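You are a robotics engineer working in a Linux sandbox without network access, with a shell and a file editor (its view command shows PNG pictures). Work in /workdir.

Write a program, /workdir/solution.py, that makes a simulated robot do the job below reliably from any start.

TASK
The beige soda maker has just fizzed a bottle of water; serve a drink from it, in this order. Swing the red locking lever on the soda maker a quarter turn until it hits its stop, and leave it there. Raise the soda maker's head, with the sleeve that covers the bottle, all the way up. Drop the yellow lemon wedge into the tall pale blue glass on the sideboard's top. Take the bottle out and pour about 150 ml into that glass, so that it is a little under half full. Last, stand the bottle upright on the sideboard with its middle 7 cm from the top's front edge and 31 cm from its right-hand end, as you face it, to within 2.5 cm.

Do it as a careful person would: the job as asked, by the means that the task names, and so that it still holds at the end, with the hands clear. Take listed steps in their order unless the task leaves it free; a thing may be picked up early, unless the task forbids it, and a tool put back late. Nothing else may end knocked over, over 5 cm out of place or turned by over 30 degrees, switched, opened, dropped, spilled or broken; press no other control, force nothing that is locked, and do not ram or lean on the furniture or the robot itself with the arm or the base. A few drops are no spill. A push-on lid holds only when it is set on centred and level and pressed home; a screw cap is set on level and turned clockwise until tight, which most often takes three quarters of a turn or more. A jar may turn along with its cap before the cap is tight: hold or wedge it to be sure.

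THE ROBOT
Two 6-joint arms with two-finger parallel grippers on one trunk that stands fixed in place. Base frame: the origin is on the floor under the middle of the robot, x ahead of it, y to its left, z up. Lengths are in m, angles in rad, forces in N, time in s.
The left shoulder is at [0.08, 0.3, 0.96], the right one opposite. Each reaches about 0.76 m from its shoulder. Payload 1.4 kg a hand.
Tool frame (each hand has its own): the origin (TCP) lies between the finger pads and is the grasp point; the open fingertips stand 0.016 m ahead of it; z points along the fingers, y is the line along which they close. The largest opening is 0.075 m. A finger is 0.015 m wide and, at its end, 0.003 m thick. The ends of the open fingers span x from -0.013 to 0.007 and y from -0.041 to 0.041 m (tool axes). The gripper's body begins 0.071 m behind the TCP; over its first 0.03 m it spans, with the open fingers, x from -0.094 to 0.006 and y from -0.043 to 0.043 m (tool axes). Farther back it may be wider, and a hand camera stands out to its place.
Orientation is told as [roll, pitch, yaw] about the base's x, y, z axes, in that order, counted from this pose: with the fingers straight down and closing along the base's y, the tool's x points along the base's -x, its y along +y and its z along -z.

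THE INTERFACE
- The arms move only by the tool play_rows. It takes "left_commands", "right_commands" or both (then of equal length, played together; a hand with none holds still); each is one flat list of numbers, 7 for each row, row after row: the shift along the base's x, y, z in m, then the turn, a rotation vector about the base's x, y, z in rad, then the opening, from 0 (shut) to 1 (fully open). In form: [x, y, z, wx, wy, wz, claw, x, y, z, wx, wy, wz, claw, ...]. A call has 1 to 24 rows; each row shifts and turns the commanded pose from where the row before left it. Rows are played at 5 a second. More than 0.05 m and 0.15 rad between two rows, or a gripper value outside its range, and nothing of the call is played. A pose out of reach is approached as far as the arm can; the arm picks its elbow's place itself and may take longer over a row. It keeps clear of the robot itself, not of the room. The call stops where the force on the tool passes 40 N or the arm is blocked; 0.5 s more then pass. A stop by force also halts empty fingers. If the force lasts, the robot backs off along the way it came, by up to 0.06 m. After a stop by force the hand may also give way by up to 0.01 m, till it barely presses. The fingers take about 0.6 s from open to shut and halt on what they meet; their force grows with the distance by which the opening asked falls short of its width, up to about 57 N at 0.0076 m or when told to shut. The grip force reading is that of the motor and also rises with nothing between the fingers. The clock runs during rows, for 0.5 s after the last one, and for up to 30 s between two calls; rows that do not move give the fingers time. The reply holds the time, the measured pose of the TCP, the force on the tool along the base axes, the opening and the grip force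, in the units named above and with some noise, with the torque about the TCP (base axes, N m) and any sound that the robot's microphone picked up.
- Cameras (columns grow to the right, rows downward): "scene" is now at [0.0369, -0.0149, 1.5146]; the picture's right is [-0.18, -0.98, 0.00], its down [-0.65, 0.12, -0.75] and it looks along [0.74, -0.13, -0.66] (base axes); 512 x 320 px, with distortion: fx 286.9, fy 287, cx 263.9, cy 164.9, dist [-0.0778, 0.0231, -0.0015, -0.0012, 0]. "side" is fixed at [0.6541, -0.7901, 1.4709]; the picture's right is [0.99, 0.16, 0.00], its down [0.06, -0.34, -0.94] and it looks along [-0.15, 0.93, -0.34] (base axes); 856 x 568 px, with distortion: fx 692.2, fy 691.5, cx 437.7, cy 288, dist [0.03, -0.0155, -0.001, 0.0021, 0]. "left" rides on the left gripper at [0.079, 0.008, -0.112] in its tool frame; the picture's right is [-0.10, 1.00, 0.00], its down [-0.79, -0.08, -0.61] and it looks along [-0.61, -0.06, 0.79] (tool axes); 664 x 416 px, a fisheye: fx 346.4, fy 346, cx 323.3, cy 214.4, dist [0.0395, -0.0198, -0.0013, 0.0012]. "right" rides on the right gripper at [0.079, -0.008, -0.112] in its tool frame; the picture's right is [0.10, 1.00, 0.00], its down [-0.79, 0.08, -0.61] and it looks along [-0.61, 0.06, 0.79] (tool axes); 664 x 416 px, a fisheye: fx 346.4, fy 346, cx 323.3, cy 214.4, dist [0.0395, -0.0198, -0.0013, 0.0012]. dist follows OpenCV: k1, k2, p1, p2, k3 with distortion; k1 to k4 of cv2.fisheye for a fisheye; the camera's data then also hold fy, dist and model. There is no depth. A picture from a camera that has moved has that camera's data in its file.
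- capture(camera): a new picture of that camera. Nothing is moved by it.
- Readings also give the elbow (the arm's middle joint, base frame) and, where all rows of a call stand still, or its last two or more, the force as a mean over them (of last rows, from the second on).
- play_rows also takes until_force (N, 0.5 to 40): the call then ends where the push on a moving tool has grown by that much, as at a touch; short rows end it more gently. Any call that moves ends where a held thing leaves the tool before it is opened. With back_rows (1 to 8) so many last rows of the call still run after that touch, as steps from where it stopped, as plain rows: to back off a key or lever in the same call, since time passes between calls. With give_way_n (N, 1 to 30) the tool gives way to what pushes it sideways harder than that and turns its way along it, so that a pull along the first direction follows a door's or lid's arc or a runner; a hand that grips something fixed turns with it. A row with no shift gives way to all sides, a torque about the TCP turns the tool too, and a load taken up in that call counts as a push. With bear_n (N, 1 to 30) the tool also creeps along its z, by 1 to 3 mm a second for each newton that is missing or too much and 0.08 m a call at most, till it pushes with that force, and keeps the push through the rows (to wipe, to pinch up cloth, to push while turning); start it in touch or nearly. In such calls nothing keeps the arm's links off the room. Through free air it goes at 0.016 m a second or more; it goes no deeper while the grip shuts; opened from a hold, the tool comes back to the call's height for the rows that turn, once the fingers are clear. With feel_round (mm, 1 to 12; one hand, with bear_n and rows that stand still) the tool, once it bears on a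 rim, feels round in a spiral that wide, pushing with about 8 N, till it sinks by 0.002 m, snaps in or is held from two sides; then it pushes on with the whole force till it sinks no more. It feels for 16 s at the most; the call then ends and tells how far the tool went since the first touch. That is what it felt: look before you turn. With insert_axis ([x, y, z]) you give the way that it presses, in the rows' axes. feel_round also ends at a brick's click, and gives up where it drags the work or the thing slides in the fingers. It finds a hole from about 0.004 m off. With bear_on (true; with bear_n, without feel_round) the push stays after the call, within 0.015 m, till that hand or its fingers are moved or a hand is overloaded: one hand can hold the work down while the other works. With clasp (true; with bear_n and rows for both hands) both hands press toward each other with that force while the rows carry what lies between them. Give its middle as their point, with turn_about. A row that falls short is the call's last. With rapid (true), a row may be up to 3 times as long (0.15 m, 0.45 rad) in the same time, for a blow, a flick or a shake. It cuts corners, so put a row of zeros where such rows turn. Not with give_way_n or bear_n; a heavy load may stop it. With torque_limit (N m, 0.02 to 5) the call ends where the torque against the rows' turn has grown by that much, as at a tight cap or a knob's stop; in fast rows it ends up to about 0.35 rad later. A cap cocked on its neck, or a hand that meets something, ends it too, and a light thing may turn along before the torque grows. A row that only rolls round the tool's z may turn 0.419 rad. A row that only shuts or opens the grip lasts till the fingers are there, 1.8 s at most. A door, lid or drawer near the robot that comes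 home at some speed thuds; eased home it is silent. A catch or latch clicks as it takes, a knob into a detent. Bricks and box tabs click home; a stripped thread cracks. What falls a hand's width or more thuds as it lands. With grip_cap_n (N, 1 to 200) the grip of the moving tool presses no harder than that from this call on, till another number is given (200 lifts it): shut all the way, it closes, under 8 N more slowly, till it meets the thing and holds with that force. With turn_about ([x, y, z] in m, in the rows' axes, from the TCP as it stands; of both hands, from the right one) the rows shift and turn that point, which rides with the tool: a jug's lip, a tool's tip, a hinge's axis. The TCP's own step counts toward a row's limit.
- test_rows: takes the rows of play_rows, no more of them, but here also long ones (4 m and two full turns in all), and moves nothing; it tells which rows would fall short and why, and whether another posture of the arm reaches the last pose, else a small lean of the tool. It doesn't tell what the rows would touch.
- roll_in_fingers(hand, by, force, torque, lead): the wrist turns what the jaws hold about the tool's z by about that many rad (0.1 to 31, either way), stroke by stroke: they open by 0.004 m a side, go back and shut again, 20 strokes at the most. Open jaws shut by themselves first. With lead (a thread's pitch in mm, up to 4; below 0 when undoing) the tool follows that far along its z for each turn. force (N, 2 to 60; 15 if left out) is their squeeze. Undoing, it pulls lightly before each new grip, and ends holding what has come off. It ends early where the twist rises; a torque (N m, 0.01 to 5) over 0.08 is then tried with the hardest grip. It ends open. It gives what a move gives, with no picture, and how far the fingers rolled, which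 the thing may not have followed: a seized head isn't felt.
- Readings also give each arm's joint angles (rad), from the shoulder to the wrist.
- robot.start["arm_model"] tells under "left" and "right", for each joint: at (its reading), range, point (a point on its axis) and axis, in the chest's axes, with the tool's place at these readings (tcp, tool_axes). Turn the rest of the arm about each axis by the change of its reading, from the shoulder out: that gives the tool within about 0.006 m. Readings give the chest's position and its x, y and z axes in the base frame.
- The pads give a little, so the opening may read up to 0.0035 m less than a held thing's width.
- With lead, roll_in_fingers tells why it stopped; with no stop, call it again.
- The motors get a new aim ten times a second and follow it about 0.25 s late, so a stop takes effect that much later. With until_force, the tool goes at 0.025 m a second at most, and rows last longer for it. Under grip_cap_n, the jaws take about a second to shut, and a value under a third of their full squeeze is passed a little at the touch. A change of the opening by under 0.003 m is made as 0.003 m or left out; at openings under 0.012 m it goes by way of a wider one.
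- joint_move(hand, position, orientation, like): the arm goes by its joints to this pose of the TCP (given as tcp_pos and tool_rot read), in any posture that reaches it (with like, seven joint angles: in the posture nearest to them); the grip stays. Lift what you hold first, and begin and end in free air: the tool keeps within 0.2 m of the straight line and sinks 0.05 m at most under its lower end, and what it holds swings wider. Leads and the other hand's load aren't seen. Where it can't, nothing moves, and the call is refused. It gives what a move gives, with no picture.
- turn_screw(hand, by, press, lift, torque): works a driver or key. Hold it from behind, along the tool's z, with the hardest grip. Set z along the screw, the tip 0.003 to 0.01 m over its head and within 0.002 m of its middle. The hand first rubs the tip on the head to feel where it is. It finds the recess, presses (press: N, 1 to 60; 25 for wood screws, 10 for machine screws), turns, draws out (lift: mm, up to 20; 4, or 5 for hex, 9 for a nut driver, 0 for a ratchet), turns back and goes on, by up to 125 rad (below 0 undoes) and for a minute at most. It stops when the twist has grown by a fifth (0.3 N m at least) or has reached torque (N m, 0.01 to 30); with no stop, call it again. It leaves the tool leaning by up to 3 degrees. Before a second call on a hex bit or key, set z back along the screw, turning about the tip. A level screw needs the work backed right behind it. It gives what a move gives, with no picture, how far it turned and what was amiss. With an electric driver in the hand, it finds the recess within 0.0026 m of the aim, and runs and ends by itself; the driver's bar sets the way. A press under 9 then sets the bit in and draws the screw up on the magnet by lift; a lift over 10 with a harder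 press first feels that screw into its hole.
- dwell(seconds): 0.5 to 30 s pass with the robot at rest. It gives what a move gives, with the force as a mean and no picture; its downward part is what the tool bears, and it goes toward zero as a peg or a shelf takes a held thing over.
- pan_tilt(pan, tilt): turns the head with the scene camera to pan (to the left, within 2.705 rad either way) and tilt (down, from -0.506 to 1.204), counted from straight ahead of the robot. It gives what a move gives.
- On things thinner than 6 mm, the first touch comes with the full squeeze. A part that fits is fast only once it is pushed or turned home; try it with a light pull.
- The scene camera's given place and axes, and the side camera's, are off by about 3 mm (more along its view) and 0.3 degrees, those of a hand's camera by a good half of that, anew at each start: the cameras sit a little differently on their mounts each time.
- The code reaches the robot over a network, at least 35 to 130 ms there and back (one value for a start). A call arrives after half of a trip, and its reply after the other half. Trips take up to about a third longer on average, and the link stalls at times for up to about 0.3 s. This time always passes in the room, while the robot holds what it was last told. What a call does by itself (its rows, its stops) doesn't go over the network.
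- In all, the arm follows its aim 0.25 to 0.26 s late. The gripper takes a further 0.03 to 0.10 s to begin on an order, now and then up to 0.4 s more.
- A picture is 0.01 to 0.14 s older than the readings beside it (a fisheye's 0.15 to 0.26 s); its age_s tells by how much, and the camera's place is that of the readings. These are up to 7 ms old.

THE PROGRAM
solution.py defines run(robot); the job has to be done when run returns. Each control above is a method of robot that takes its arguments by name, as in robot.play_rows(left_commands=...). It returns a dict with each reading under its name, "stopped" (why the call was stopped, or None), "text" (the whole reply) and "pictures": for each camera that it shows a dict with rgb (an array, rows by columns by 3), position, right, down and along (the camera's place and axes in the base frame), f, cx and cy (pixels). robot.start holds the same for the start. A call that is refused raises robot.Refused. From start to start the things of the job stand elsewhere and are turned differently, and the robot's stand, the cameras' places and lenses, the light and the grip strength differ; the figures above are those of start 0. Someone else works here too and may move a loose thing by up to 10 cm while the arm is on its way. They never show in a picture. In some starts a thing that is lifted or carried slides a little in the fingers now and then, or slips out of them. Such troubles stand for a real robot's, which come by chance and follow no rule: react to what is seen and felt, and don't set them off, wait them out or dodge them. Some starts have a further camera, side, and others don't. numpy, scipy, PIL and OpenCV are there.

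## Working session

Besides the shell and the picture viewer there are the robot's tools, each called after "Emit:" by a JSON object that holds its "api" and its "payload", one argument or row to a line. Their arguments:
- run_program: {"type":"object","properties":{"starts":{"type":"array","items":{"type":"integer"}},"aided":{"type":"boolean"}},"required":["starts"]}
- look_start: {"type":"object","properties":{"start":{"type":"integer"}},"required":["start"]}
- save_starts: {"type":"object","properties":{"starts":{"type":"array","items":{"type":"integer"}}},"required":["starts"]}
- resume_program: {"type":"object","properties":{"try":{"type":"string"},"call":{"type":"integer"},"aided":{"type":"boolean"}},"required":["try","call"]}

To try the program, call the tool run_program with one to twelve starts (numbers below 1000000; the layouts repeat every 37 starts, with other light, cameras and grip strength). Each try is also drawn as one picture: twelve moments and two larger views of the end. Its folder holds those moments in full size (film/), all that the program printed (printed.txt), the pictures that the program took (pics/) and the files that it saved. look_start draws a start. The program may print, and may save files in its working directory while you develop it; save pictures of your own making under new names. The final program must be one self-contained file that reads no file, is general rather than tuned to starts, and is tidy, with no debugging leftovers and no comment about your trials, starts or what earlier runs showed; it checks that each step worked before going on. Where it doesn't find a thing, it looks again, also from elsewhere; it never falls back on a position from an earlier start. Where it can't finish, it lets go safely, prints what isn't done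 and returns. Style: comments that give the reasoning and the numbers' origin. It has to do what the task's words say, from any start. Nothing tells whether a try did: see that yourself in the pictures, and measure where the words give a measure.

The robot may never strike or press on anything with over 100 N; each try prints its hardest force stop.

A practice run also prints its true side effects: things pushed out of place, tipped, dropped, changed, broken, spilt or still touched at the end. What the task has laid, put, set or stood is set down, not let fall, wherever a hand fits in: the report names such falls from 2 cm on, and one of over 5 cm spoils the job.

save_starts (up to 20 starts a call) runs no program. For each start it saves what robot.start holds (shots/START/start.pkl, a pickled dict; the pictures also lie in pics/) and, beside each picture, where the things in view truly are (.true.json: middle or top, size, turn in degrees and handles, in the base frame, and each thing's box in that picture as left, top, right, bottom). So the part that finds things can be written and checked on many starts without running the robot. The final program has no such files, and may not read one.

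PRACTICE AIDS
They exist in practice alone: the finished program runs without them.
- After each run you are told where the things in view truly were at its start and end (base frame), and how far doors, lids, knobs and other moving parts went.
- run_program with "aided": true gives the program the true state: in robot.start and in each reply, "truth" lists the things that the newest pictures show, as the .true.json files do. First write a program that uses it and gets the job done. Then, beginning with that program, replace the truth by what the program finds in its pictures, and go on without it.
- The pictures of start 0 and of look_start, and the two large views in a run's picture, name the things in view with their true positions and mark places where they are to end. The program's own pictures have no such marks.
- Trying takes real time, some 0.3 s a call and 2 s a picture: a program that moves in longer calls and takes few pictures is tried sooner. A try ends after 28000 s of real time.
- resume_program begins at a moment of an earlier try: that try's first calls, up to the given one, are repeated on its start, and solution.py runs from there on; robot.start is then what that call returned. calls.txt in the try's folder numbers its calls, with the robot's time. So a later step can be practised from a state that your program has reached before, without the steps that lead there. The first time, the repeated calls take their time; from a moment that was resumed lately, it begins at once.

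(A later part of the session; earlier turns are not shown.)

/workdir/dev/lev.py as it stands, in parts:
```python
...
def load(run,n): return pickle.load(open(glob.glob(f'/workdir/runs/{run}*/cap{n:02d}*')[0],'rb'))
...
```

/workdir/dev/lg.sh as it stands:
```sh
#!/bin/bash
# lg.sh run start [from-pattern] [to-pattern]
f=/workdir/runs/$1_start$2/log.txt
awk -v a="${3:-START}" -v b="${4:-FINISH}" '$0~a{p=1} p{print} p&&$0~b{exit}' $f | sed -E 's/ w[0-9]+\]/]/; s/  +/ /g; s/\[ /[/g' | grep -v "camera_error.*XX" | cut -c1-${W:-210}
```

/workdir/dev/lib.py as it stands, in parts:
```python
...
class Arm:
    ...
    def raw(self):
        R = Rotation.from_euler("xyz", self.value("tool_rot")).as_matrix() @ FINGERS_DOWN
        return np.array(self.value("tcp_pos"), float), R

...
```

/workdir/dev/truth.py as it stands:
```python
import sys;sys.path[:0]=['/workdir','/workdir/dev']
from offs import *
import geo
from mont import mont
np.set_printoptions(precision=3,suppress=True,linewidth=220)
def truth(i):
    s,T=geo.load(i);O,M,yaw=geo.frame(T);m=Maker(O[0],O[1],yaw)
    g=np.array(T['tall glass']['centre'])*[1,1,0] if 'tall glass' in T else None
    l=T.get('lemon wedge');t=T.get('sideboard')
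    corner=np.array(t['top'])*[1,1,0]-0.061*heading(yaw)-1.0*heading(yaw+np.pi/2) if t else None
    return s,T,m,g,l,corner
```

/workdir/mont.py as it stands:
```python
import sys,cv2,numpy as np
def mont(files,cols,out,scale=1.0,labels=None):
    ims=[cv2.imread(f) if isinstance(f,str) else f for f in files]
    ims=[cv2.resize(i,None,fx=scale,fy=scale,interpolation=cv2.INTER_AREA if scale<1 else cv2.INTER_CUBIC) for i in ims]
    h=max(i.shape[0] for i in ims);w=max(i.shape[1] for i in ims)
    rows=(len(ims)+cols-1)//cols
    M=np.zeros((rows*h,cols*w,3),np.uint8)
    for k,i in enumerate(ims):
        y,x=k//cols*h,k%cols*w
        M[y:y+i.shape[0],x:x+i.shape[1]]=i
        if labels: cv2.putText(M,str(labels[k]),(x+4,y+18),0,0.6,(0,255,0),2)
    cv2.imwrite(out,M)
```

```bash
cd /workdir; cat dev/show.py; ls runs/042_start26 | head -30; grep -n "" runs/042_start26/calls.txt | sed -n 20,40p | cut -c1-220; python3 dev/show.py 042_start26 "10,11,12,13" 2 1
```

```text
import sys,glob,pickle
sys.path[:0]=['/workdir','/workdir/dev']
from mont import *
from geo import *
def show(files,cols=3,scale=0.8,out='/workdir/v/a.png'):
    ims=[];L=[]
    for f in files:
        c=pickle.load(open(f,'rb'));im=c['cam']['rgb'][:,:,::-1].copy()
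        if c['name'] in('left','right'): im=im[::-1,::-1].copy()
        if im.shape[1]!=664: im=cv2.resize(im,(664,int(664*im.shape[0]/im.shape[1])))
        ims.append(im);L.append(f.split('/')[-1][3:-4])
    mont(ims,cols,out,scale,L)
if __name__=='__main__':
    d=glob.glob(f'/workdir/runs/{sys.argv[1]}*')[0];fs=sorted(glob.glob(d+'/cap*.pkl'))
    if len(sys.argv)>2 and sys.argv[2]!='all': fs=[f for f in fs if int(f.split('/')[-1][3:].split('_')[0]) in eval(sys.argv[2]+',')] 
    show(fs,int(sys.argv[3]) if len(sys.argv)>3 else 3,float(sys.argv[4]) if len(sys.argv)>4 else 0.8)
calls.txt
cap01_scene_look_for.pkl
cap02_scene_look_for.pkl
cap03_scene_look_for.pkl
cap04_scene_look_for.pkl
cap05_left_fix.pkl
cap06_scene_look_for.pkl
cap07_scene_look_for.pkl
cap08_left_fix.pkl
cap09_left_fix.pkl
cap100_right_watch_glass.pkl
cap101_right_watch_glass.pkl
cap102_right_fix.pkl
cap103_right_sight_grip.pkl
cap104_right_fix.pkl
cap105_scene_look_for.pkl
cap106_scene_.pkl
cap10_left_measure.pkl
cap11_left_fix.pkl
cap12_left_fix.pkl
cap13_left_measure.pkl
cap14_scene_look_for.pkl
cap15_scene_look_for.pkl
cap16_left_fix.pkl
cap17_left_fix.pkl
cap18_left_measure.pkl
cap19_scene_look_for.pkl
cap20_scene_look_for.pkl
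cap21_right_fix.pkl
cap22_right_fix.pkl
20:20 39.5 s play_rows
21:21 41.7 s play_rows
22:22 41.8 s capture
23:23 51.1 s play_rows
24:24 51.2 s capture
25:25 54.4 s play_rows
26:26 55.2 s play_rows
27:27 55.9 s play_rows
28:28 56.7 s play_rows
29:29 56.7 s capture
30:30 58.8 s play_rows
31:31 59.6 s play_rows
32:32 60.3 s play_rows
33:33 61.1 s play_rows
34:34 64.5 s play_rows
35:35 66.2 s play_rows
36:36 66.3 s capture
37:37 72.5 s play_rows
38:38 76.5 s play_rows
39:39 76.6 s capture
40:40 76.9 s capture
```

View /workdir/v/a.png

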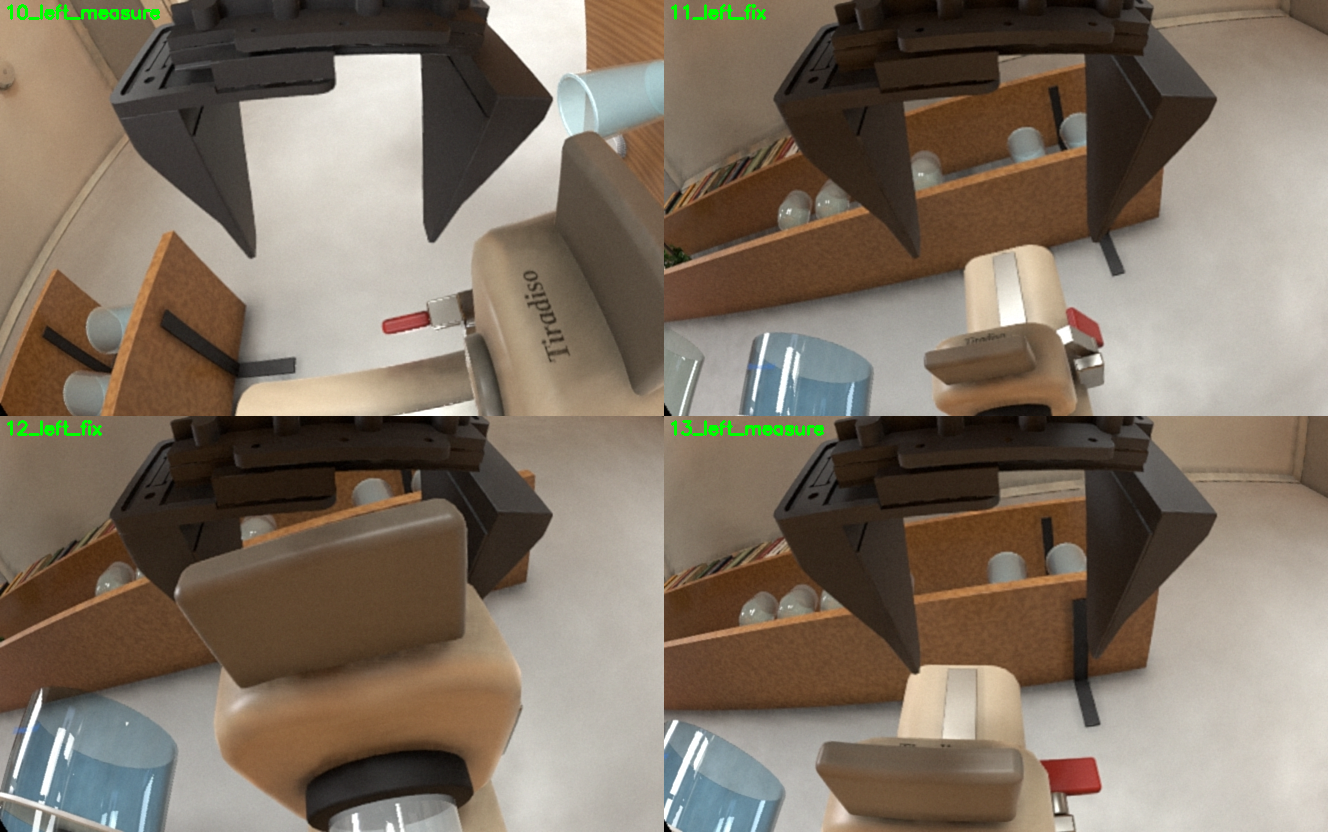

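```bash
cd /workdir; cat dev/rec.py | head -70; grep -n "" runs/042_start26/raw.txt | head -5 | cut -c1-300; ls runs/042_start26 | grep -v "^cap"
```

```text
# development only: logs calls and keeps pictures with the truth
import pickle,time,sys,glob,os
import numpy as np
np.set_printoptions(precision=4,suppress=True,linewidth=200)
def key(r): return (round(r.get('time_s',0),1),tuple(r['left_tcp_pos']),tuple(r['right_tcp_pos']))
class Rec:
    def __init__(s,robot):
        s._r=robot;s.t0=time.time();s.start=robot.start;s.Refused=robot.Refused;s.n=0;s.calls=0;s.f=open('log.txt','w');s.last=dict(robot.start);s.tag=''
        s.T={};s.take(robot.start.get('truth',[]));s.raw=open('raw.txt','w');s.snap=None;s.states=open('states.pkl','wb')
    def take(s,L):
        for t in L:
            if t.get('centre',[0,0,0])[2]<1.45: s.T[t['name']]=t
    def say(s,*a): print(f"[{s.calls} {s.last.get('time_s',0):.0f}s w{time.time()-s.t0:.0f}]",*a,file=s.f,flush=True)
    def restored(s):
        if 'left_tcp_pos' not in s.start: return None
        k=key(s.start);out=None
        for f in sorted(glob.glob('/workdir/runs/*/states.pkl')):
            with open(f,'rb') as h:
                try:
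                    while 1:
                        kk,st=pickle.load(h)
                        if -0.1<k[0]-kk[0]<1.5 and np.abs(np.array(kk[1:])-k[1:]).max()<0.0012: out=st
                except Exception: pass
        return out
    def __getattr__(s,name):
        f=getattr(s._r,name)
        def call(**kw):
            r=f(**kw);s.calls+=1;s.last.update(r)
            s.take(r.get('truth',[]))
            if s.snap and 'left_tcp_pos' in r: pickle.dump((key(r),s.snap()),s.states);s.states.flush()
            print(s.calls,name,{k:(len(v)//7 if k.endswith('commands') else v) for k,v in kw.items()},r['text'].replace('\n',' | '),file=s.raw,flush=True)
            extra=[l for l in r['text'].split('\n') if not l.startswith(('left_','right_','chest','head','time_s','left joints','right joints','stops so far','taken'))]
            if extra and name!='test_rows': s.say('   !!',extra)
            if name=='capture':
                c=kw['camera'];s.n+=1
                pickle.dump({'cam':r['pictures'][c],'read':{k:v for k,v in s.last.items() if k not in('pictures','truth')},'T':dict(s.T),'name':c,'tag':s.tag,'call':s.calls},open(f'cap{s.n:02d}_{c}_{s.tag}.pkl','wb'))
            return r
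        return call
1:1 capture {'camera': 'scene'} taken
2:2 capture {'camera': 'scene'} taken
3:3 capture {'camera': 'scene'} taken
4:4 capture {'camera': 'scene'} taken
5:5 play_rows {'right_commands': 2} time_s: 6.1 | left_tcp_pos: [0.3936, 0.2999, 0.8931] | left_tool_rot: [-0.005, 0.014, -0.002] | left_force: [0.1, -0.2, 0.5] | left_ft_torque: [0.03, 0.03, 0.03] | left_finger_gap: 0.075 | left_grasp_force: 0.1 | left_joint angles: [-0.002, 0.459, 0.0, 1.609, 1.08
calls.txt
film
film.png
log.txt
pics
printed.txt
raw.txt
solution.py
states.pkl
```

```bash
cd /workdir; cat > dev/rw.py <<'E'
import sys,re,glob
# rw.py run_start side from to
d=glob.glob(f'/workdir/runs/{sys.argv[1]}')[0];s=sys.argv[2];a,b=int(sys.argv[3]),int(sys.argv[4])
for l in open(d+'/raw.txt'):
    n=int(l.split()[0])
    if a<=n<=b and 'time_s' in l:
        parts=l.strip().split(' | ')
        keep=[p.replace(s+'_','') for p in parts[1:] if (p.startswith(s) and not 'elbow' in p and not 'torque' in p) or not p.startswith(('left','right','chest','head','stops so'))]
        print(parts[0].replace('_commands','')[:90],'|',' '.join(keep).replace(', ',','))
E
python3 dev/rw.py 042_start26 left 24 36; python3 dev/rw.py 042_start13 left 27 34
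```

```text
25 play_rows {'left': 9} time_s: 54.4 | tcp_pos: [0.6655,0.1474,1.159] tool_rot: [2.612,-1.45,-2.344] force: [-11.1,4.8,-3.8] finger_gap: 0.075 grasp_force: 0.0 joint angles: [0.424,0.559,0.0,1.286,-0.408,2.257,-0.147] left joints allow a turn about the tool's z of: [1.92,-2.094]
26 play_rows {'left': 1} time_s: 55.2 | tcp_pos: [0.6649,0.1446,1.1592] tool_rot: [2.653,-1.454,-2.389] force: [-12.4,6.5,-4.9] finger_gap: 0.0747 grasp_force: 0.0 joint angles: [0.428,0.559,0.0,1.286,-0.407,2.255,-0.141] left joints allow a turn about the tool's z of: [1.92,-2.094]
27 play_rows {'left': 1} time_s: 55.9 | tcp_pos: [0.6647,0.1443,1.1595] tool_rot: [2.654,-1.454,-2.389] force: [-6.5,3.9,-1.5] finger_gap: 0.0747 grasp_force: 0.0 joint angles: [0.429,0.559,0.0,1.283,-0.405,2.258,-0.14] left joints allow a turn about the tool's z of: [1.92,-2.094]
28 play_rows {'left': 1} time_s: 56.7 | tcp_pos: [0.6652,0.1433,1.1594] tool_rot: [2.679,-1.454,-2.417] force: [-8.4,5.1,-1.6] finger_gap: 0.0747 grasp_force: 0.0 joint angles: [0.429,0.559,0.0,1.283,-0.407,2.255,-0.138] left joints allow a turn about the tool's z of: [1.92,-2.094]
30 play_rows {'left': 4} time_s: 58.8 | tcp_pos: [0.693,0.1512,1.1608] tool_rot: [2.611,-1.433,-2.307] force: [-13.0,7.7,-4.9] finger_gap: 0.0747 grasp_force: 0.1 joint angles: [0.405,0.686,0.0,1.087,-0.36,2.271,-0.171] left joints allow a turn about the tool's z of: [1.745,-2.094]
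31 play_rows {'left': 1} time_s: 59.6 | tcp_pos: [0.6921,0.1437,1.1627] tool_rot: [2.623,-1.435,-2.337] force: [-14.8,11.5,-7.6] finger_gap: 0.0747 grasp_force: 0.0 joint angles: [0.414,0.686,0.0,1.08,-0.351,2.26,-0.166] left joints allow a turn about the tool's z of: [1.92,-2.094]
32 play_rows {'left': 1} time_s: 60.3 | tcp_pos: [0.692,0.1335,1.1664] tool_rot: [2.793,-1.428,-2.543] force: [-4.8,4.4,-1.1] finger_gap: 0.075 grasp_force: 0.0 joint angles: [0.422,0.686,0.0,1.082,-0.368,2.234,-0.155] left joints allow a turn about the tool's z of: [1.92,-2.094]
33 play_rows {'left': 1} time_s: 61.1 | tcp_pos: [0.6879,0.0995,1.1841] tool_rot: [3.121,-1.377,-2.971] force: [-3.3,1.7,-1.2] finger_gap: 0.075 grasp_force: 0.0 joint angles: [0.459,0.686,0.0,1.072,-0.422,2.166,-0.138] left joints allow a turn about the tool's z of: [1.745,-2.094]
34 play_rows {'left': 14} time_s: 64.5 | tcp_pos: [0.6848,0.097,1.1902] tool_rot: [-3.103,-1.359,-3.026] force: [5.5,-3.0,2.1] finger_gap: 0.075 grasp_force: 0.0 joint angles: [0.466,0.679,0.0,1.075,-0.44,2.176,-0.14] left joints allow a turn about the tool's z of: [1.745,-2.094]
35 play_rows {'left': 6} time_s: 66.2 | tcp_pos: [0.6144,0.0804,1.1774] tool_rot: [-3.138,-1.363,-3.0] force: [4.1,-2.6,2.2] finger_gap: 0.075 grasp_force: 0.0 joint angles: [0.567,0.447,0.0,1.491,-0.639,2.265,-0.176] left joints allow a turn about the tool's z of: [1.745,-2.094]
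27 play_rows {'left': 1} time_s: 52.8 | tcp_pos: [0.7164,0.1684,1.1714] tool_rot: [2.915,-1.416,-2.842] force: [-3.2,0.5,-0.9] finger_gap: 0.0751 grasp_force: 0.1 joint angles: [0.291,0.661,0.0,1.112,-0.363,1.929,-0.093] left joints allow a turn about the tool's z of: [1.92,-2.094]
29 play_rows {'left': 4} time_s: 55.0 | tcp_pos: [0.7443,0.1709,1.1759] tool_rot: [2.96,-1.407,-2.861] force: [-11.1,2.6,-3.5] finger_gap: 0.0751 grasp_force: 0.0 joint angles: [0.278,0.819,0.0,0.836,-0.257,1.941,-0.093] left joints allow a turn about the tool's z of: [1.92,-2.094]
30 play_rows {'left': 1} time_s: 55.8 | tcp_pos: [0.7456,0.1711,1.1762] tool_rot: [2.941,-1.405,-2.838] force: [-9.1,1.7,-2.6] finger_gap: 0.0751 grasp_force: 0.0 joint angles: [0.279,0.827,0.0,0.822,-0.253,1.944,-0.098] left joints allow a turn about the tool's z of: [1.92,-2.094]
31 play_rows {'left': 1} time_s: 56.6 | tcp_pos: [0.7449,0.1717,1.1769] tool_rot: [2.936,-1.402,-2.834] force: [4.6,-1.0,0.6] finger_gap: 0.0751 grasp_force: 0.1 joint angles: [0.278,0.82,0.0,0.833,-0.26,1.939,-0.099] left joints allow a turn about the tool's z of: [1.92,-2.094]
32 play_rows {'left': 14} time_s: 59.9 | tcp_pos: [0.7384,0.1675,1.177] tool_rot: [2.927,-1.4,-2.82] force: [7.4,-2.6,1.6] finger_gap: 0.0751 grasp_force: 0.0 joint angles: [0.29,0.789,0.0,0.888,-0.288,1.96,-0.106] left joints allow a turn about the tool's z of: [1.92,-2.094]
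33 play_rows {'left': 7} time_s: 61.9 | tcp_pos: [0.6678,0.1559,1.1659] tool_rot: [2.929,-1.403,-2.836] force: [6.0,-1.1,1.1] finger_gap: 0.0751 grasp_force: 0.1 joint angles: [0.353,0.482,0.0,1.428,-0.52,2.005,-0.113] left joints allow a turn about the tool's z of: [1.92,-2.094]
```

```bash
cd /workdir; ls runs/042_start13/film; python3 - <<'E'
import cv2,glob
fs=sorted(glob.glob('/workdir/runs/042_start13/film/*'))
print(cv2.imread(fs[0]).shape)
E
```

```text
00_0s.png
01_1s.png
02_7s.png
03_19s.png
04_31s.png
05_47s.png
06_66s.png
07_70s.png
08_74s.png
09_75s.png
10_77s.png
11_78s.png
(400, 640, 3)
```

View /workdir/runs/042_start13/film.png

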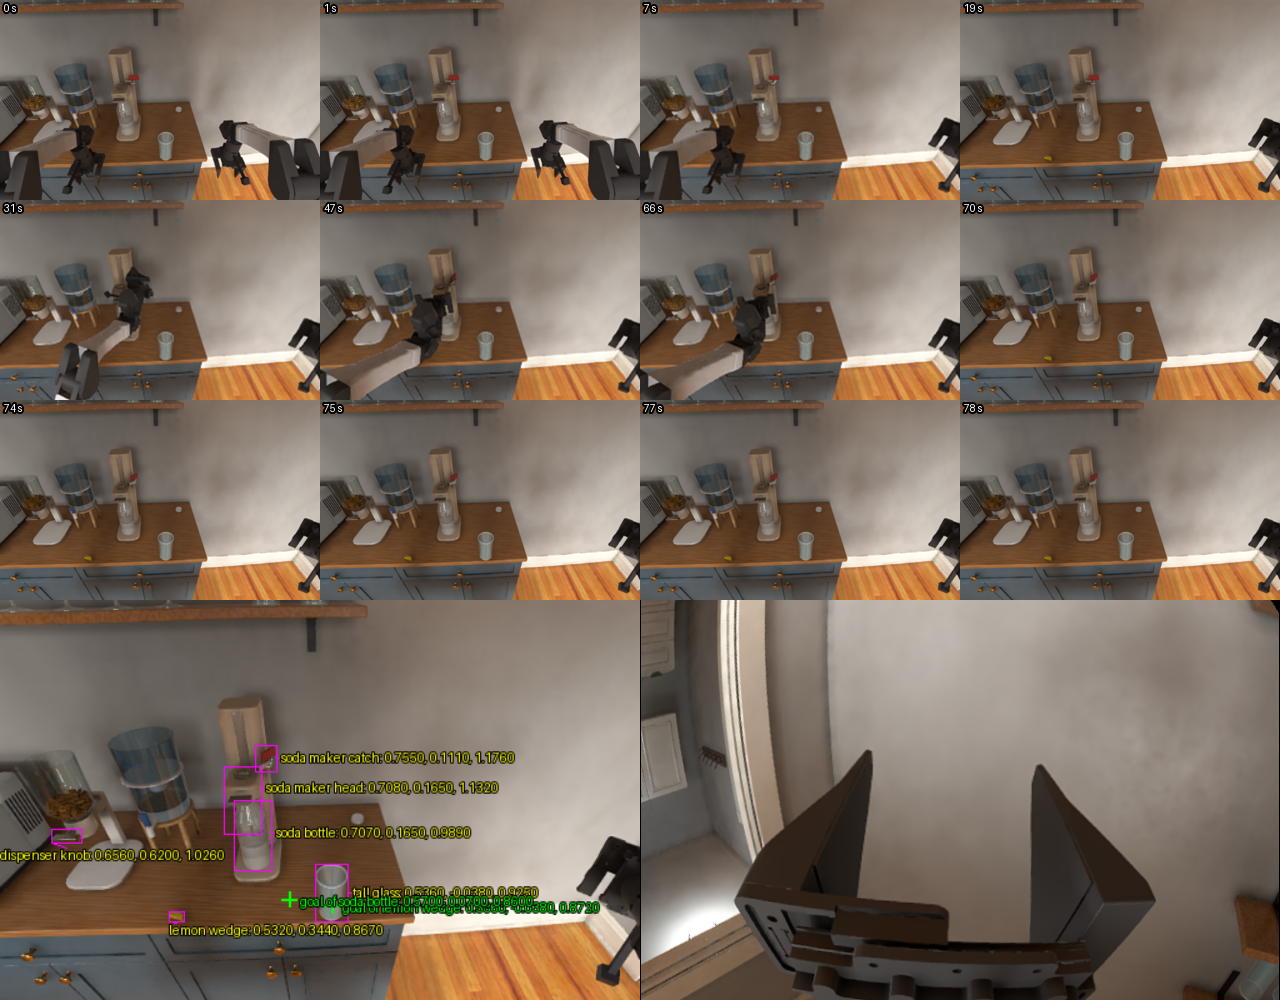

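```bash
cd /workdir; bash dev/lg.sh 042 26 | grep -E "^\[(2[2-9]|3[0-6]) " ; cat dev/t_sq.py | head -40; cat dev/all.sh; sed -n 1,80p dev/fake.py
```

```text
[22 42s] camera_error score 0.56 n 361 shift [2 -5 -5] turn [-1.5 -1.1 0.3]
[22 42s] camera_error score 0.62 n 315 shift [2 -5 -5] turn [-1.3 -1.2 0.5]
[22 42s] fit_moving score 0.59 n 359 shift [2 -5 -5] turn [-1.3 -1.2 0.5] value 1.1981 +- 0.0191 part 0.44 0.60 | lever 65 pivot [706 89] lift 0 wedge [539 343 867] glass [723 -79 925] bottle [656 147 989]
[22 42s] learn l cap 10 moved [2 -4 -1] total [-12 9 15] [-2.8 -3.6 -2.6] at [632 83 1196]
[22 42s] END swing_lever | lever 65 pivot [706 89] lift 0 wedge [539 343 867] glass [723 -79 925] bottle [656 147 989]
[22 42s] BEGIN swing_lever
[22 42s] plan_lever l c0.63 room 6 spare 35 p [685 151 1184] az 12 pitch 10 wyaw 34 roll 7 gap 0.075 F [2.6 2.7 2.7 2.8 2.8 2.9] end 90
[24 51s] camera_error score 0.73 n 399 shift [-2 2 1] turn [1. 0.2 0.7]
[24 51s] learn l cap 11 moved [-2 1 1] total [-7 6 15] [-2.4 -3.8 -1.7] at [539 121 1158]
[28 57s] trim miss [0 -5 3] [-0.2 -0.5 -1.3] lead [1 -16 7]
[29 57s] camera_error score 0.60 n 403 shift [0 10 1] turn [-0.7 1.5 -1.1]
[29 57s] learn l cap 12 moved [3 9 -1] total [-6 14 15] [-2.5 -2.6 -2.7] at [659 159 1174]
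[33 61s] trim miss [3 35 -16] [1.9 3.6 6.5] lead [-1 -34 21]
[36 66s] camera_error score 0.35 n 453 shift [1 3 -7] turn [1.9 3.7 -1.3]
[36 66s] camera_error score 0.36 n 413 shift [3 10 0] turn [-1. -1.5 -1.6]
[36 66s] fit_moving score 0.37 n 458 shift [0 3 -8] turn [2. 3.7 -1.3] value 1.6122 +- 0.0155 part 0.38 0.33 | lever 0 pivot [713 71] lift 0 wedge [539 343 867] glass [723 -79 925] bottle [654 119 989]
[36 66s] camera_error score 0.41 n 476 shift [0 25 0] turn [-1.5 -1.7 -5.7]
[36 66s] camera_error score 0.45 n 388 shift [-23 25 -11] turn [-1.8 -0.1 -5.8]
[36 66s] fit_moving score 0.45 n 486 shift [0 25 -1] turn [-1.3 -1.6 -5.5] value -0.0231 +- 0.0411 part 0.43 0.40 | lever 0 pivot [713 71] lift 0 wedge [539 343 867] glass [723 -79 925] bottle [654 119 989]
[36 66s] TROUBLE swing_lever the maker's lever can't be made out | lever 0 pivot [713 71] lift 0 wedge [539 343 867] glass [723 -79 925] bottle [654 119 989]
from truth import *
import lib
for i in eval(sys.argv[1]):
    s,T,m,g,l,c=truth(i)
    class F: start=s
    w=Workplace(F());w.maker=m.changed(lever=QUARTER);w.top=Frame(*c[:2],m.yaw);w.glass=g;w.bottle=m.place(BASE_TOP*UP)
    maker=w.maker
    latch = maker.place([[a, PIVOT[1], LATCH_TOP] for a in (0.013, 0.02, 0.027)])
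    underside = maker.place([[a, -0.031, HEAD_UNDERSIDE] for a in np.arange(-0.02, 0.04, 0.005)])
    tips = maker.place([[a, b, (LATCH_TOP + HEAD_UNDERSIDE) / 2] for a in np.arange(0.01, 0.055, 0.003) for b in np.arange(-0.044, -0.015, 0.002)])
    button = post(maker.place([0.005, 0, 0]), 0.022, 1.15, 1.2)
    near = [button, maker.lever_blocks()[0], post(maker.origin, 0.0233, 1.08, 1.13), *maker.body_blocks()[1:]]
    fingers = np.vstack([finger_points(gap, sign, [0.016, 0.002, -0.012, -0.03], 3) for gap in (FULL_GAP, 0.056) for sign in (1, -1)])
    blocks=w.blocks()
    for yaw, roll in itertools.product(deg(np.arange(-10, 41, 5)), deg([80, 85, 90, 95, 100, -80, -90, -100])):
        R = aim(maker.yaw + yaw, 0, roll)
        P = tips - 0.016 * R[:, 2]
        hold = np.min([inside_finger((spots - P[:, None]) @ R).max(1) for spots in (latch, underside)], 0)
        margin = np.minimum(hold, distance_to(near, P[:, None] + fingers @ R.T).min(1) - 0.001)
        if margin.max()<=0: continue
        p=P[margin.argmax()]
        down=-np.sign(R[2,1])*R[:,1]
        for arm in w.arms:
            pl=Plan(arm,FULL_GAP,[(p,R)])
            sp=arm.spare(pl.poses)[0]
            if sp>0.004:
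                room=pl.gaps(blocks, [backed((p,R), by) for by in (0, 0.015, 0.03, 0.06)]).min()
                if room>0: print(i,arm.side,'yaw',round(np.degrees(yaw)),'roll',round(np.degrees(roll)),'margin %.1f room %.1f spare %.0f drag %.2f'%(margin.max()*1e3,room*1e3,sp*1e3,down@heading(m.yaw+QUARTER)),maker.local(p+0.016*R[:,2]))
cd /workdir; ./build.sh dev/harness.py; cd dev; export OMP_NUM_THREADS=1; (python3 fake.py "range(0,37,2)" -v > /tmp/f0.txt 2>&1 &  python3 fake.py "range(1,37,2)" -v > /tmp/f1.txt 2>&1; wait); grep -hE "^[0-9]+ t|^Not|Error|Trace" /tmp/f0.txt /tmp/f1.txt | sort -n | cut -c1-260 | sed 's/calls.*cpu/cpu/'
# development only: kinematic stand-in, finders fed by the truth
import sys,time,pickle,traceback,json,glob
sys.path[:0]=['/workdir','/workdir/dev']
import numpy as np, geo
import importlib.util
spec=importlib.util.spec_from_file_location('S','/tmp/final.py');S=importlib.util.module_from_spec(spec);spec.loader.exec_module(S)
np.set_printoptions(precision=3,suppress=True,linewidth=220)
LAY=pickle.load(open('/workdir/dev/layouts.pkl','rb'))
STEPS=('park','stand_off','approach','swing_lever','squeeze_head','lift_head','face_maker','pick_lemon','drop_lemon','take_bottle','tilt_to','pour','stand_bottle','lay_lemon_down')
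class Robot:
    class Refused(Exception): pass
    def __init__(s,i):
        s.start=pickle.load(open(f'/workdir/shots/{i}/start.pkl','rb'));s.t=0;s.calls=0;s.pics=0;s.L=dict(LAY[i%37]);s.track=[];s.step='';s.log=[]
        s.state={k:v for k,v in s.start.items() if k!='pictures'}
    def reply(s):
        s.calls+=1;s.t+=0.12
        for a in s.work.arms:
            p,R=a.goal;k=a.side;pl=S.about(2,-S.SIDE[k]*S.PLAY*a.slack[0]);p,R=S.mount(k)+pl@(p-S.mount(k)),pl@R
            s.state[k+'_tcp_pos']=list(p);s.state[k+'_tool_rot']=list(S.Rotation.from_matrix(R@S.FINGERS_DOWN).as_euler('xyz'))
            g=a.opening*S.FULL_GAP
            if a.opening==0: g={'squeeze_head':0.042,'pick_lemon':0.013,'take_bottle':0.034}.get(s.inside(('squeeze_head','pick_lemon','take_bottle')),s.state[k+'_finger_gap'] if len(a.load) else 0)
            if a.opening==0 and s.inside(('pick_lemon',)): g=s.work.pick.width
            s.state[k+'_finger_gap']=g
            s.track.append((s.t,k,p,R,g,len(a.load)))
        s.state.update(time_s=s.t,stopped=None,text='heard: click' if s.inside(('lift_head',)) else '')
        return dict(s.state)
    def inside(s,names):
        f=sys._getframe()
        while f:
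            if f.f_code.co_name in names: return f.f_code.co_name
            f=f.f_back
    def play_rows(s,left_commands=None,right_commands=None,**kw):
        c=np.array(left_commands or right_commands).reshape(-1,7)
        assert len(c)<=24 and np.linalg.norm(c[:,:3],axis=1).max()<=0.05 and np.linalg.norm(c[:,3:6],axis=1).max()<=0.15
        k='left' if left_commands else 'right';p,Rm=s.told[k];P=[]
        for row in c: p=p+row[:3];Rm=S.turn(row[3:6])@Rm;P.append((p,Rm))
        s.told[k]=(p,Rm);s.check(k,P)
        s.t+=0.2*len(c)+0.5;return s.reply()
    def check(s,k,P):
        Q,sp=S.joints_for(k,P)
        if sp.min()<0.004: s.bad.append(f"reach {sp.min()*1000:.0f} {s.inside(STEPS)}");s.log.append(f'      REACH {k} {sp.min():.4f} {s.inside(STEPS)} {Q[sp.argmin()]}')
    def joint_move(s,hand,**kw):
        s.told[hand]=next(a for a in s.work.arms if a.side==hand).told;s.check(hand,[s.told[hand]]);s.t+=1.2;return s.reply()
    def dwell(s,seconds): s.t+=seconds;return s.reply()
    def pan_tilt(s,**kw): s.t+=1;return s.reply()
    def capture(s,camera):
        s.pics+=1;s.t+=0.5
        return {'pictures':{camera:s.start['pictures'].get(camera,s.start['pictures']['scene'])}}
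W=S.Workplace
init=W.__init__
def init2(w,robot): init(w,robot);robot.work=w;robot.told={a.side:a.told for a in w.arms};global R;R=robot
W.__init__=init2
exec(open('/workdir/dev/fake_patch.py').read())
def timed(name):
    f=getattr(S,name)
    def g(*a,**k):
        t=time.process_time();top=not R.inside_plan;R.inside_plan=True
        try: r=f(*a,**k)
        finally:
            if top: R.inside_plan=False
        if top:
            dt=time.process_time()-t;R.cpu[name]=R.cpu.get(name,0)+dt;R.t+=dt
            if name!='find_way': R.log.append(f"   {name} "+(f"{r.arm.side[0]} c{r.cost:.2f} room {r.room*1000:.0f} spare {r.spare*1000:.0f} "+describe(r) if r else 'NONE'))
            elif r is None: R.log.append('   find_way NONE '+str([np.round(S.stance_of(a[0].side,[x])[0],2) for x in a[1:3]]))
        return r
    setattr(S,name,g)
def describe(r):
    p,Rm=r.poses[0];z=Rm[:,2];st=S.stance_of(r.arm.side,[r.poses[0]])[0]
    return f"az {np.degrees(S.azimuth(z)):.0f} pitch {np.degrees(np.arcsin(z[2])):.0f} wyaw {np.degrees(st[4]):.0f} roll {np.degrees(st[5]):.0f} gap {r.gap:.3f} "+' '.join(f"{k}={np.round(getattr(r,k),3)}" for k in('margin','width','hand') if hasattr(r,k))+(f' F {np.linalg.norm(r.pushes,axis=1).round(1)}' if hasattr(r,'pushes') else '')+(f" end {np.degrees(r.angles[-1]):.0f}" if hasattr(r,'angles') else '')
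for n in dir(S):
    if n.startswith('plan_') or n=='find_way': timed(n)
def logged(attempt):
    def at(w):
        try: r=attempt(w)
        except S.Trouble as e: R.log.append(f"{attempt.__name__} TROUBLE {e}");R.bad.append(str(e));raise
        R.log.append(f"{attempt.__name__} t={R.t:.0f}");R.seq.append(f"{attempt.__name__[:5]}:{R.t:.0f}");return r
    return at
S.STEPS[:]=[s._replace(attempt=logged(s.attempt)) for s in S.STEPS[:int(__import__('os').environ.get('LAST',9))]]
if __name__=='__main__':
    verbose='-v' in sys.argv
```

```bash
cd /workdir; bash dev/lg.sh 042 26 | grep -E "^\[(13[2-9]|14[0-2]|15[0-8]) " | grep -v camera_err; python3 dev/rw.py 042_start26 left 135 141 | cut -c1-250;  python3 dev/rw.py 042_start26 left 152 157 | cut -c1-250; python3 dev/show.py 042_start26 "41,42,43,47" 2 1
```

```text
[132 266s] learn l cap 41 moved [-3 -4 -1] total [-12 2 14] [-2.7 -3.6 -1.3] at [508 92 1163]
[134 270s] trim miss [1 -1 -2] [-0.4 -0.2 -0.1] lead [0 2 3]
[135 270s] learn l cap 42 moved [2 5 0] total [-10 6 13] [-2.5 -3.8 -1.2] at [561 108 1171]
[139 275s] trim miss [-5 -9 0] [0.2 0.1 -1.1] lead [12 29 -1]
[142 281s] fit_moving score 0.75 n 505 shift [-25 -13 3] turn [-0.1 0.1 0.7] value 0.0186 +- 0.0007 part 0.00 0.65 | lever 90 pivot [739 75] lift 18 wedge [539 343 867] glass [723 -79 925] bottle [679 122 989]
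[142 281s] learn l cap 43 moved [-26 -12 3] total [-36 -6 16] [-2.8 -3.6 -0.5] at [485 116 1268]
[142 281s] TROUBLE lift_head the maker's head didn't go all the way up | lever 90 pivot [739 75] lift 18 wedge [539 343 867] glass [723 -79 925] bottle [679 122 989]
[151 302s] trim miss [-1 -1 0] [-0.1 0.2 -0.2] lead [1 0 0]
[152 302s] learn l cap 47 moved [1 0 0] total [-11 8 16] [-2.1 -4. -1.5] at [583 102 1162]
[155 305s] trim miss [0 -1 0] [0.1 0. -0.1] lead [0 1 -1]
[156 310s] !! ['heard: click']
[158 312s] fit_moving score 0.73 n 620 shift [1 -6 -1] turn [-0. -0.3 0.5] value 0.1348 +- 0.0006 part 0.82 0.68 | lever 90 pivot [737 75] lift 135 wedge [539 343 867] glass [723 -79 925] bottle [677 123 989]
[158 312s] learn l cap 48 moved [0 -6 0] total [-10 3 15] [-2.5 -4.1 -1. ] at [524 84 1247]
136 play_rows {'left': 4} time_s: 272.4 | tcp_pos: [0.5932,0.0875,1.1587] tool_rot: [-1.506,-0.049,1.599] force: [-13.3,2.5,-3.2] finger_gap: 0.0747 grasp_force: 0.2 joint angles: [0.442,0.239,0.0,1.73,-0.325,2.042,1.555] left joints allow a turn abo
137 play_rows {'left': 1} time_s: 273.1 | tcp_pos: [0.5958,0.0876,1.1578] tool_rot: [-1.505,-0.037,1.6] force: [-13.1,1.0,-1.8] finger_gap: 0.0747 grasp_force: 0.7 joint angles: [0.44,0.248,0.0,1.723,-0.325,2.042,1.567] left joints allow a turn about
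138 play_rows {'left': 1} time_s: 273.9 | tcp_pos: [0.5974,0.0891,1.1567] tool_rot: [-1.503,-0.044,1.609] force: [-12.7,0.4,-1.6] finger_gap: 0.0747 grasp_force: 0.2 joint angles: [0.44,0.253,0.0,1.719,-0.323,2.051,1.562] left joints allow a turn abo
139 play_rows {'left': 1} time_s: 274.7 | tcp_pos: [0.6049,0.1079,1.1561] tool_rot: [-1.508,-0.042,1.658] force: [-2.8,-2.2,3.2] finger_gap: 0.0747 grasp_force: 0.0 joint angles: [0.41,0.257,0.0,1.719,-0.333,2.068,1.564] left joints allow a turn abou
140 play_rows {'left': 20} time_s: 279.2 | tcp_pos: [0.609,0.1297,1.2633] tool_rot: [-1.541,-0.04,1.738] force: [1.4,0.3,2.5] finger_gap: 0.0747 grasp_force: 0.1 joint angles: [0.389,0.264,0.0,1.316,0.026,2.129,1.55] left joints allow a turn about th
141 play_rows {'left': 7} time_s: 281.2 | tcp_pos: [0.5205,0.1203,1.2519] tool_rot: [-1.52,-0.059,1.726] force: [3.5,-1.2,2.0] finger_gap: 0.0747 grasp_force: 0.0 joint angles: [0.511,-0.038,0.0,1.674,0.0,2.239,1.552] left joints allow a turn about t
153 play_rows {'left': 4} time_s: 303.9 | tcp_pos: [0.6226,0.1009,1.1501] tool_rot: [-1.682,-0.054,1.806] force: [-5.7,1.0,-1.2] finger_gap: 0.0747 grasp_force: 0.0 joint angles: [0.461,0.405,0.0,1.724,-0.705,2.255,1.424] left joints allow a turn abo
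154 play_rows {'left': 1} time_s: 304.6 | tcp_pos: [0.6209,0.0995,1.1529] tool_rot: [-1.688,-0.044,1.801] force: [0.2,-0.1,0.0] finger_gap: 0.0747 grasp_force: 0.0 joint angles: [0.463,0.4,0.0,1.728,-0.709,2.253,1.431] left joints allow a turn about 
155 play_rows {'left': 1} time_s: 305.4 | tcp_pos: [0.6217,0.1014,1.1512] tool_rot: [-1.684,-0.047,1.803] force: [3.3,-2.1,-0.9] finger_gap: 0.0747 grasp_force: 0.0 joint angles: [0.459,0.4,0.0,1.73,-0.705,2.251,1.431] left joints allow a turn about 
156 play_rows {'left': 20} time_s: 310.0 | tcp_pos: [0.6169,0.1053,1.2542] tool_rot: [-1.698,-0.033,1.801] force: [1.7,-1.6,2.6] finger_gap: 0.0747 grasp_force: 0.0 joint angles: [0.456,0.328,0.0,1.433,-0.353,2.244,1.436] left joints allow a turn abo
157 play_rows {'left': 7} time_s: 312.0 | tcp_pos: [0.5329,0.0797,1.2313] tool_rot: [-1.686,-0.052,1.794] force: [3.8,-2.3,3.3] finger_gap: 0.0747 grasp_force: 0.1 joint angles: [0.614,0.094,0.0,1.798,-0.49,2.395,1.393] left joints allow a turn about
```

View /workdir/v/a.png

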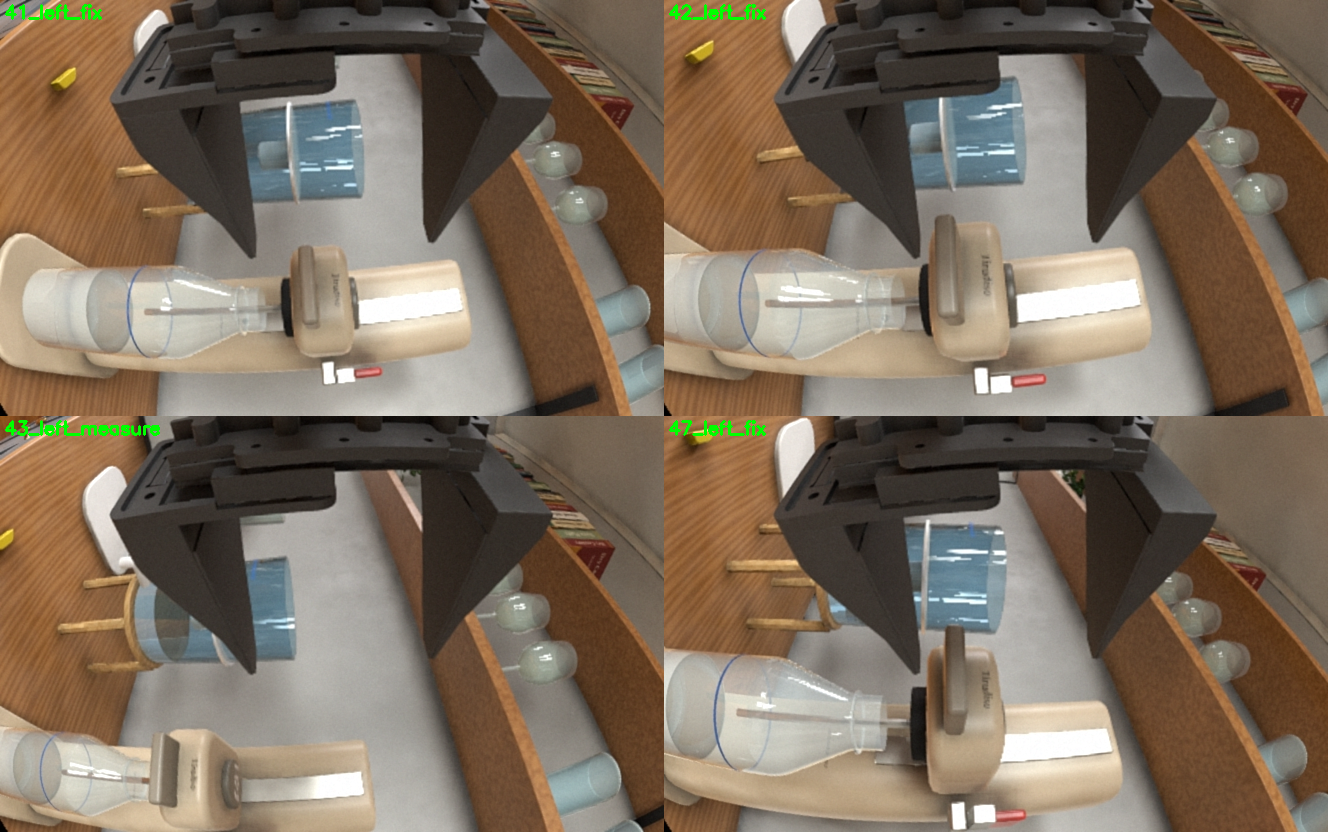

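```bash
cd /workdir; ls dev; cat dev/t_meas.py | head -50; python3 - <<'E'
import pickle
for n in ('39_right_measure','41_left_fix','42_left_fix','43_left_measure','47_left_fix'):
    c=pickle.load(open(f'/workdir/runs/042_start26/cap{n}.pkl','rb'))
    print(n,{k:v for k,v in c['T']['soda maker head'].items() if k!='box'}, c['read']['left_tcp_pos'],c['read']['left_tool_rot'])
E
```

```text
__pycache__
all.sh
calib.py
crop.py
devlib.py
e1.py
e_both.py
exp_common.py
extra.py
fake.py
fake_patch.py
fit.py
fric.py
harness.py
kin.py
lag.py
layouts.pkl
lev.py
lev2.py
lev3.py
lev4.py
lev5.py
lever_search.py
lg.sh
lib.py
mklay.py
model.py
offs.py
raw.py
rec.py
refit.py
rw.py
shape.json
shape1.json
show.py
t1.py
t2.py
t_dls.py
t_fill.py
t_front.py
t_held.py
t_held2.py
t_held3.py
t_inglass.py
t_lever.py
t_meas.py
t_play.py
t_read.py
t_scene.py
t_sq.py
t_survey.py
t_top.py
t_wide.py
t_wide2.py
truth.py
import sys;sys.path[:0]=['/workdir','/workdir/dev']
from refit import *
import time
for d in sys.argv[1:]:
    d='/workdir/runs/'+d;log=open(d+'/log.txt').read()
    tot={int(m[1]):(np.array(m[2].split(),float)/1000,deg(np.array(m[3].split(),float))) for m in re.finditer(r'learn . cap (\d+) moved \[.*?\] total \[(.*?)\] \[(.*?)\]',log)}
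    for f in sorted(glob.glob(d+'/cap*_measure.pkl')):
        c=pickle.load(open(f,'rb'));n=int(re.search(r'cap(\d+)',f)[1])
        k=max(k for k in tot if k<n)
        a=arm_of(c);m=maker_true(c['T']);p,R=a.read();true=m.lever
        a.error=np.subtract(*stance_of(a.side,[(p+tot[k][0]-[0.004,0,0],turn(tot[k][1])@R),(p,R)]))
        v=a.look();t=time.time();fit=fit_moving(v,m.changed(lever=QUARTER),'lever',*NEARLY_RIGHT)
        red=is_red(v)&(v.hidden==0)
        so=as_seen(m.changed(lever=fit.x[6]).solids(),v.eye,fit.x);cov=v.cover(so['flag'])>0
        print(d[-7:],n,a.side[0],'roll %4.0f'%np.degrees(stance_of(a.side,[(p,R)])[0][5]),'lift %3.0f'%(m.lift*1000),'true %.0f read %.1f +- %.1f score %.2f flag %.2f n %d red %d in %.2f t %.1f'%(np.degrees(true),np.degrees(fit.x[6]),np.degrees(fit.error[6]),fit.score,fit.part('flag'),(fit.names=='flag').sum(),red.sum(),(red&cov).sum()/(red.sum()+1),time.time()-t),flush=True)
39_right_measure {'name': 'soda maker head', 'centre': [0.655, 0.116, 1.151], 'handles': [[0.592, 0.103, 1.147]], 'moves': 'slides', 'axis': [0.0, 0.0, -1.0], 'now': 0.1162, 'shut_open': [0.0, 0.138]} [0.2804, 0.5945, 1.1052] [0.05, -1.19, 0.897]
41_left_fix {'name': 'soda maker head', 'centre': [0.655, 0.116, 1.151], 'handles': [[0.592, 0.103, 1.147]], 'moves': 'slides', 'axis': [0.0, 0.0, -1.0], 'now': 0.1162, 'shut_open': [0.0, 0.138]} [0.5192, 0.0885, 1.1494] [-1.508, -0.054, 1.632]
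42_left_fix {'name': 'soda maker head', 'centre': [0.655, 0.116, 1.151], 'handles': [[0.592, 0.103, 1.147]], 'moves': 'slides', 'axis': [0.0, 0.0, -1.0], 'now': 0.1162, 'shut_open': [0.0, 0.138]} [0.5718, 0.1032, 1.1571] [-1.504, -0.052, 1.642]
43_left_measure {'name': 'soda maker head', 'centre': [0.68, 0.122, 1.151], 'handles': [[0.617, 0.11, 1.147]], 'moves': 'slides', 'axis': [0.0, 0.0, -1.0], 'now': 0.1165, 'shut_open': [0.0, 0.138]} [0.5205, 0.1203, 1.2519] [-1.52, -0.059, 1.726]
47_left_fix {'name': 'soda maker head', 'centre': [0.68, 0.122, 1.151], 'handles': [[0.617, 0.11, 1.147]], 'moves': 'slides', 'axis': [0.0, 0.0, -1.0], 'now': 0.1165, 'shut_open': [0.0, 0.138]} [0.5927, 0.0923, 1.1461] [-1.691, -0.056, 1.808]
```

```bash
cd /workdir; cat dev/refit.py; cat dev/truth.py
```

```text
import sys,re,os
from offs import *
def maker_true(T):
    c=T['soda maker catch'];h=T['soda maker head'];d=np.array(c['pivot'][:2])-h['handles'][0][:2]
    yaw=np.arctan2(d[1],d[0])-np.arctan2(-0.058,0.114)
    o=np.array(c['pivot'])-about(2,yaw)@PIVOT
    return Maker(o[0],o[1],yaw,deg(c['now']),0.135-h['now'])
if __name__=='__main__':
  for d in sys.argv[1:]:
    d='/workdir/runs/'+d;out=[]
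    tot={int(m[1]):(np.array(m[2].split(),float)/1000,deg(np.array(m[3].split(),float))) for m in re.finditer(r'learn . cap (\d+) moved \[.*?\] total \[(.*?)\] \[(.*?)\]',open(d+'/log.txt').read())}
    for f in sorted(glob.glob(d+'/cap*_left_*.pkl')+glob.glob(d+'/cap*_right_*.pkl')):
        c=pickle.load(open(f,'rb'));n=int(re.search(r'cap(\d+)',f)[1])
        if n not in tot or c['tag'] not in('fix','measure'): continue
        a=arm_of(c);m=maker_true(c['T']);p,R=a.read()
        a.error=np.subtract(*stance_of(a.side,[(p+tot[n][0]-[0.005,0,0],turn(tot[n][1])@R),(p,R)]))
        v=a.look();b=c['T']['soda bottle']['centre'];inside=np.linalg.norm(b[:2]-m.origin[:2])<0.01
        fit=camera_error(v,m.solids(inside),0.006,0.02)
        if fit.score<0.58 or len(fit.hits)<300: continue
        a.learn(v,fit.x)
        out.append(dict(n=n,call=c['call'],side=a.side,read=a.read(),true=a.pose(),q=np.delete(a.value('joint angles'),2),err=a.error,sd=fit.error,held=not inside,score=fit.score))
    pickle.dump(out,open(d+'/refit.pk','wb'))
import sys;sys.path[:0]=['/workdir','/workdir/dev']
from offs import *
import geo
from mont import mont
np.set_printoptions(precision=3,suppress=True,linewidth=220)
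def truth(i):
    s,T=geo.load(i);O,M,yaw=geo.frame(T);m=Maker(O[0],O[1],yaw)
    g=np.array(T['tall glass']['centre'])*[1,1,0] if 'tall glass' in T else None
    l=T.get('lemon wedge');t=T.get('sideboard')
    corner=np.array(t['top'])*[1,1,0]-0.061*heading(yaw)-1.0*heading(yaw+np.pi/2) if t else None
    return s,T,m,g,l,corner
```

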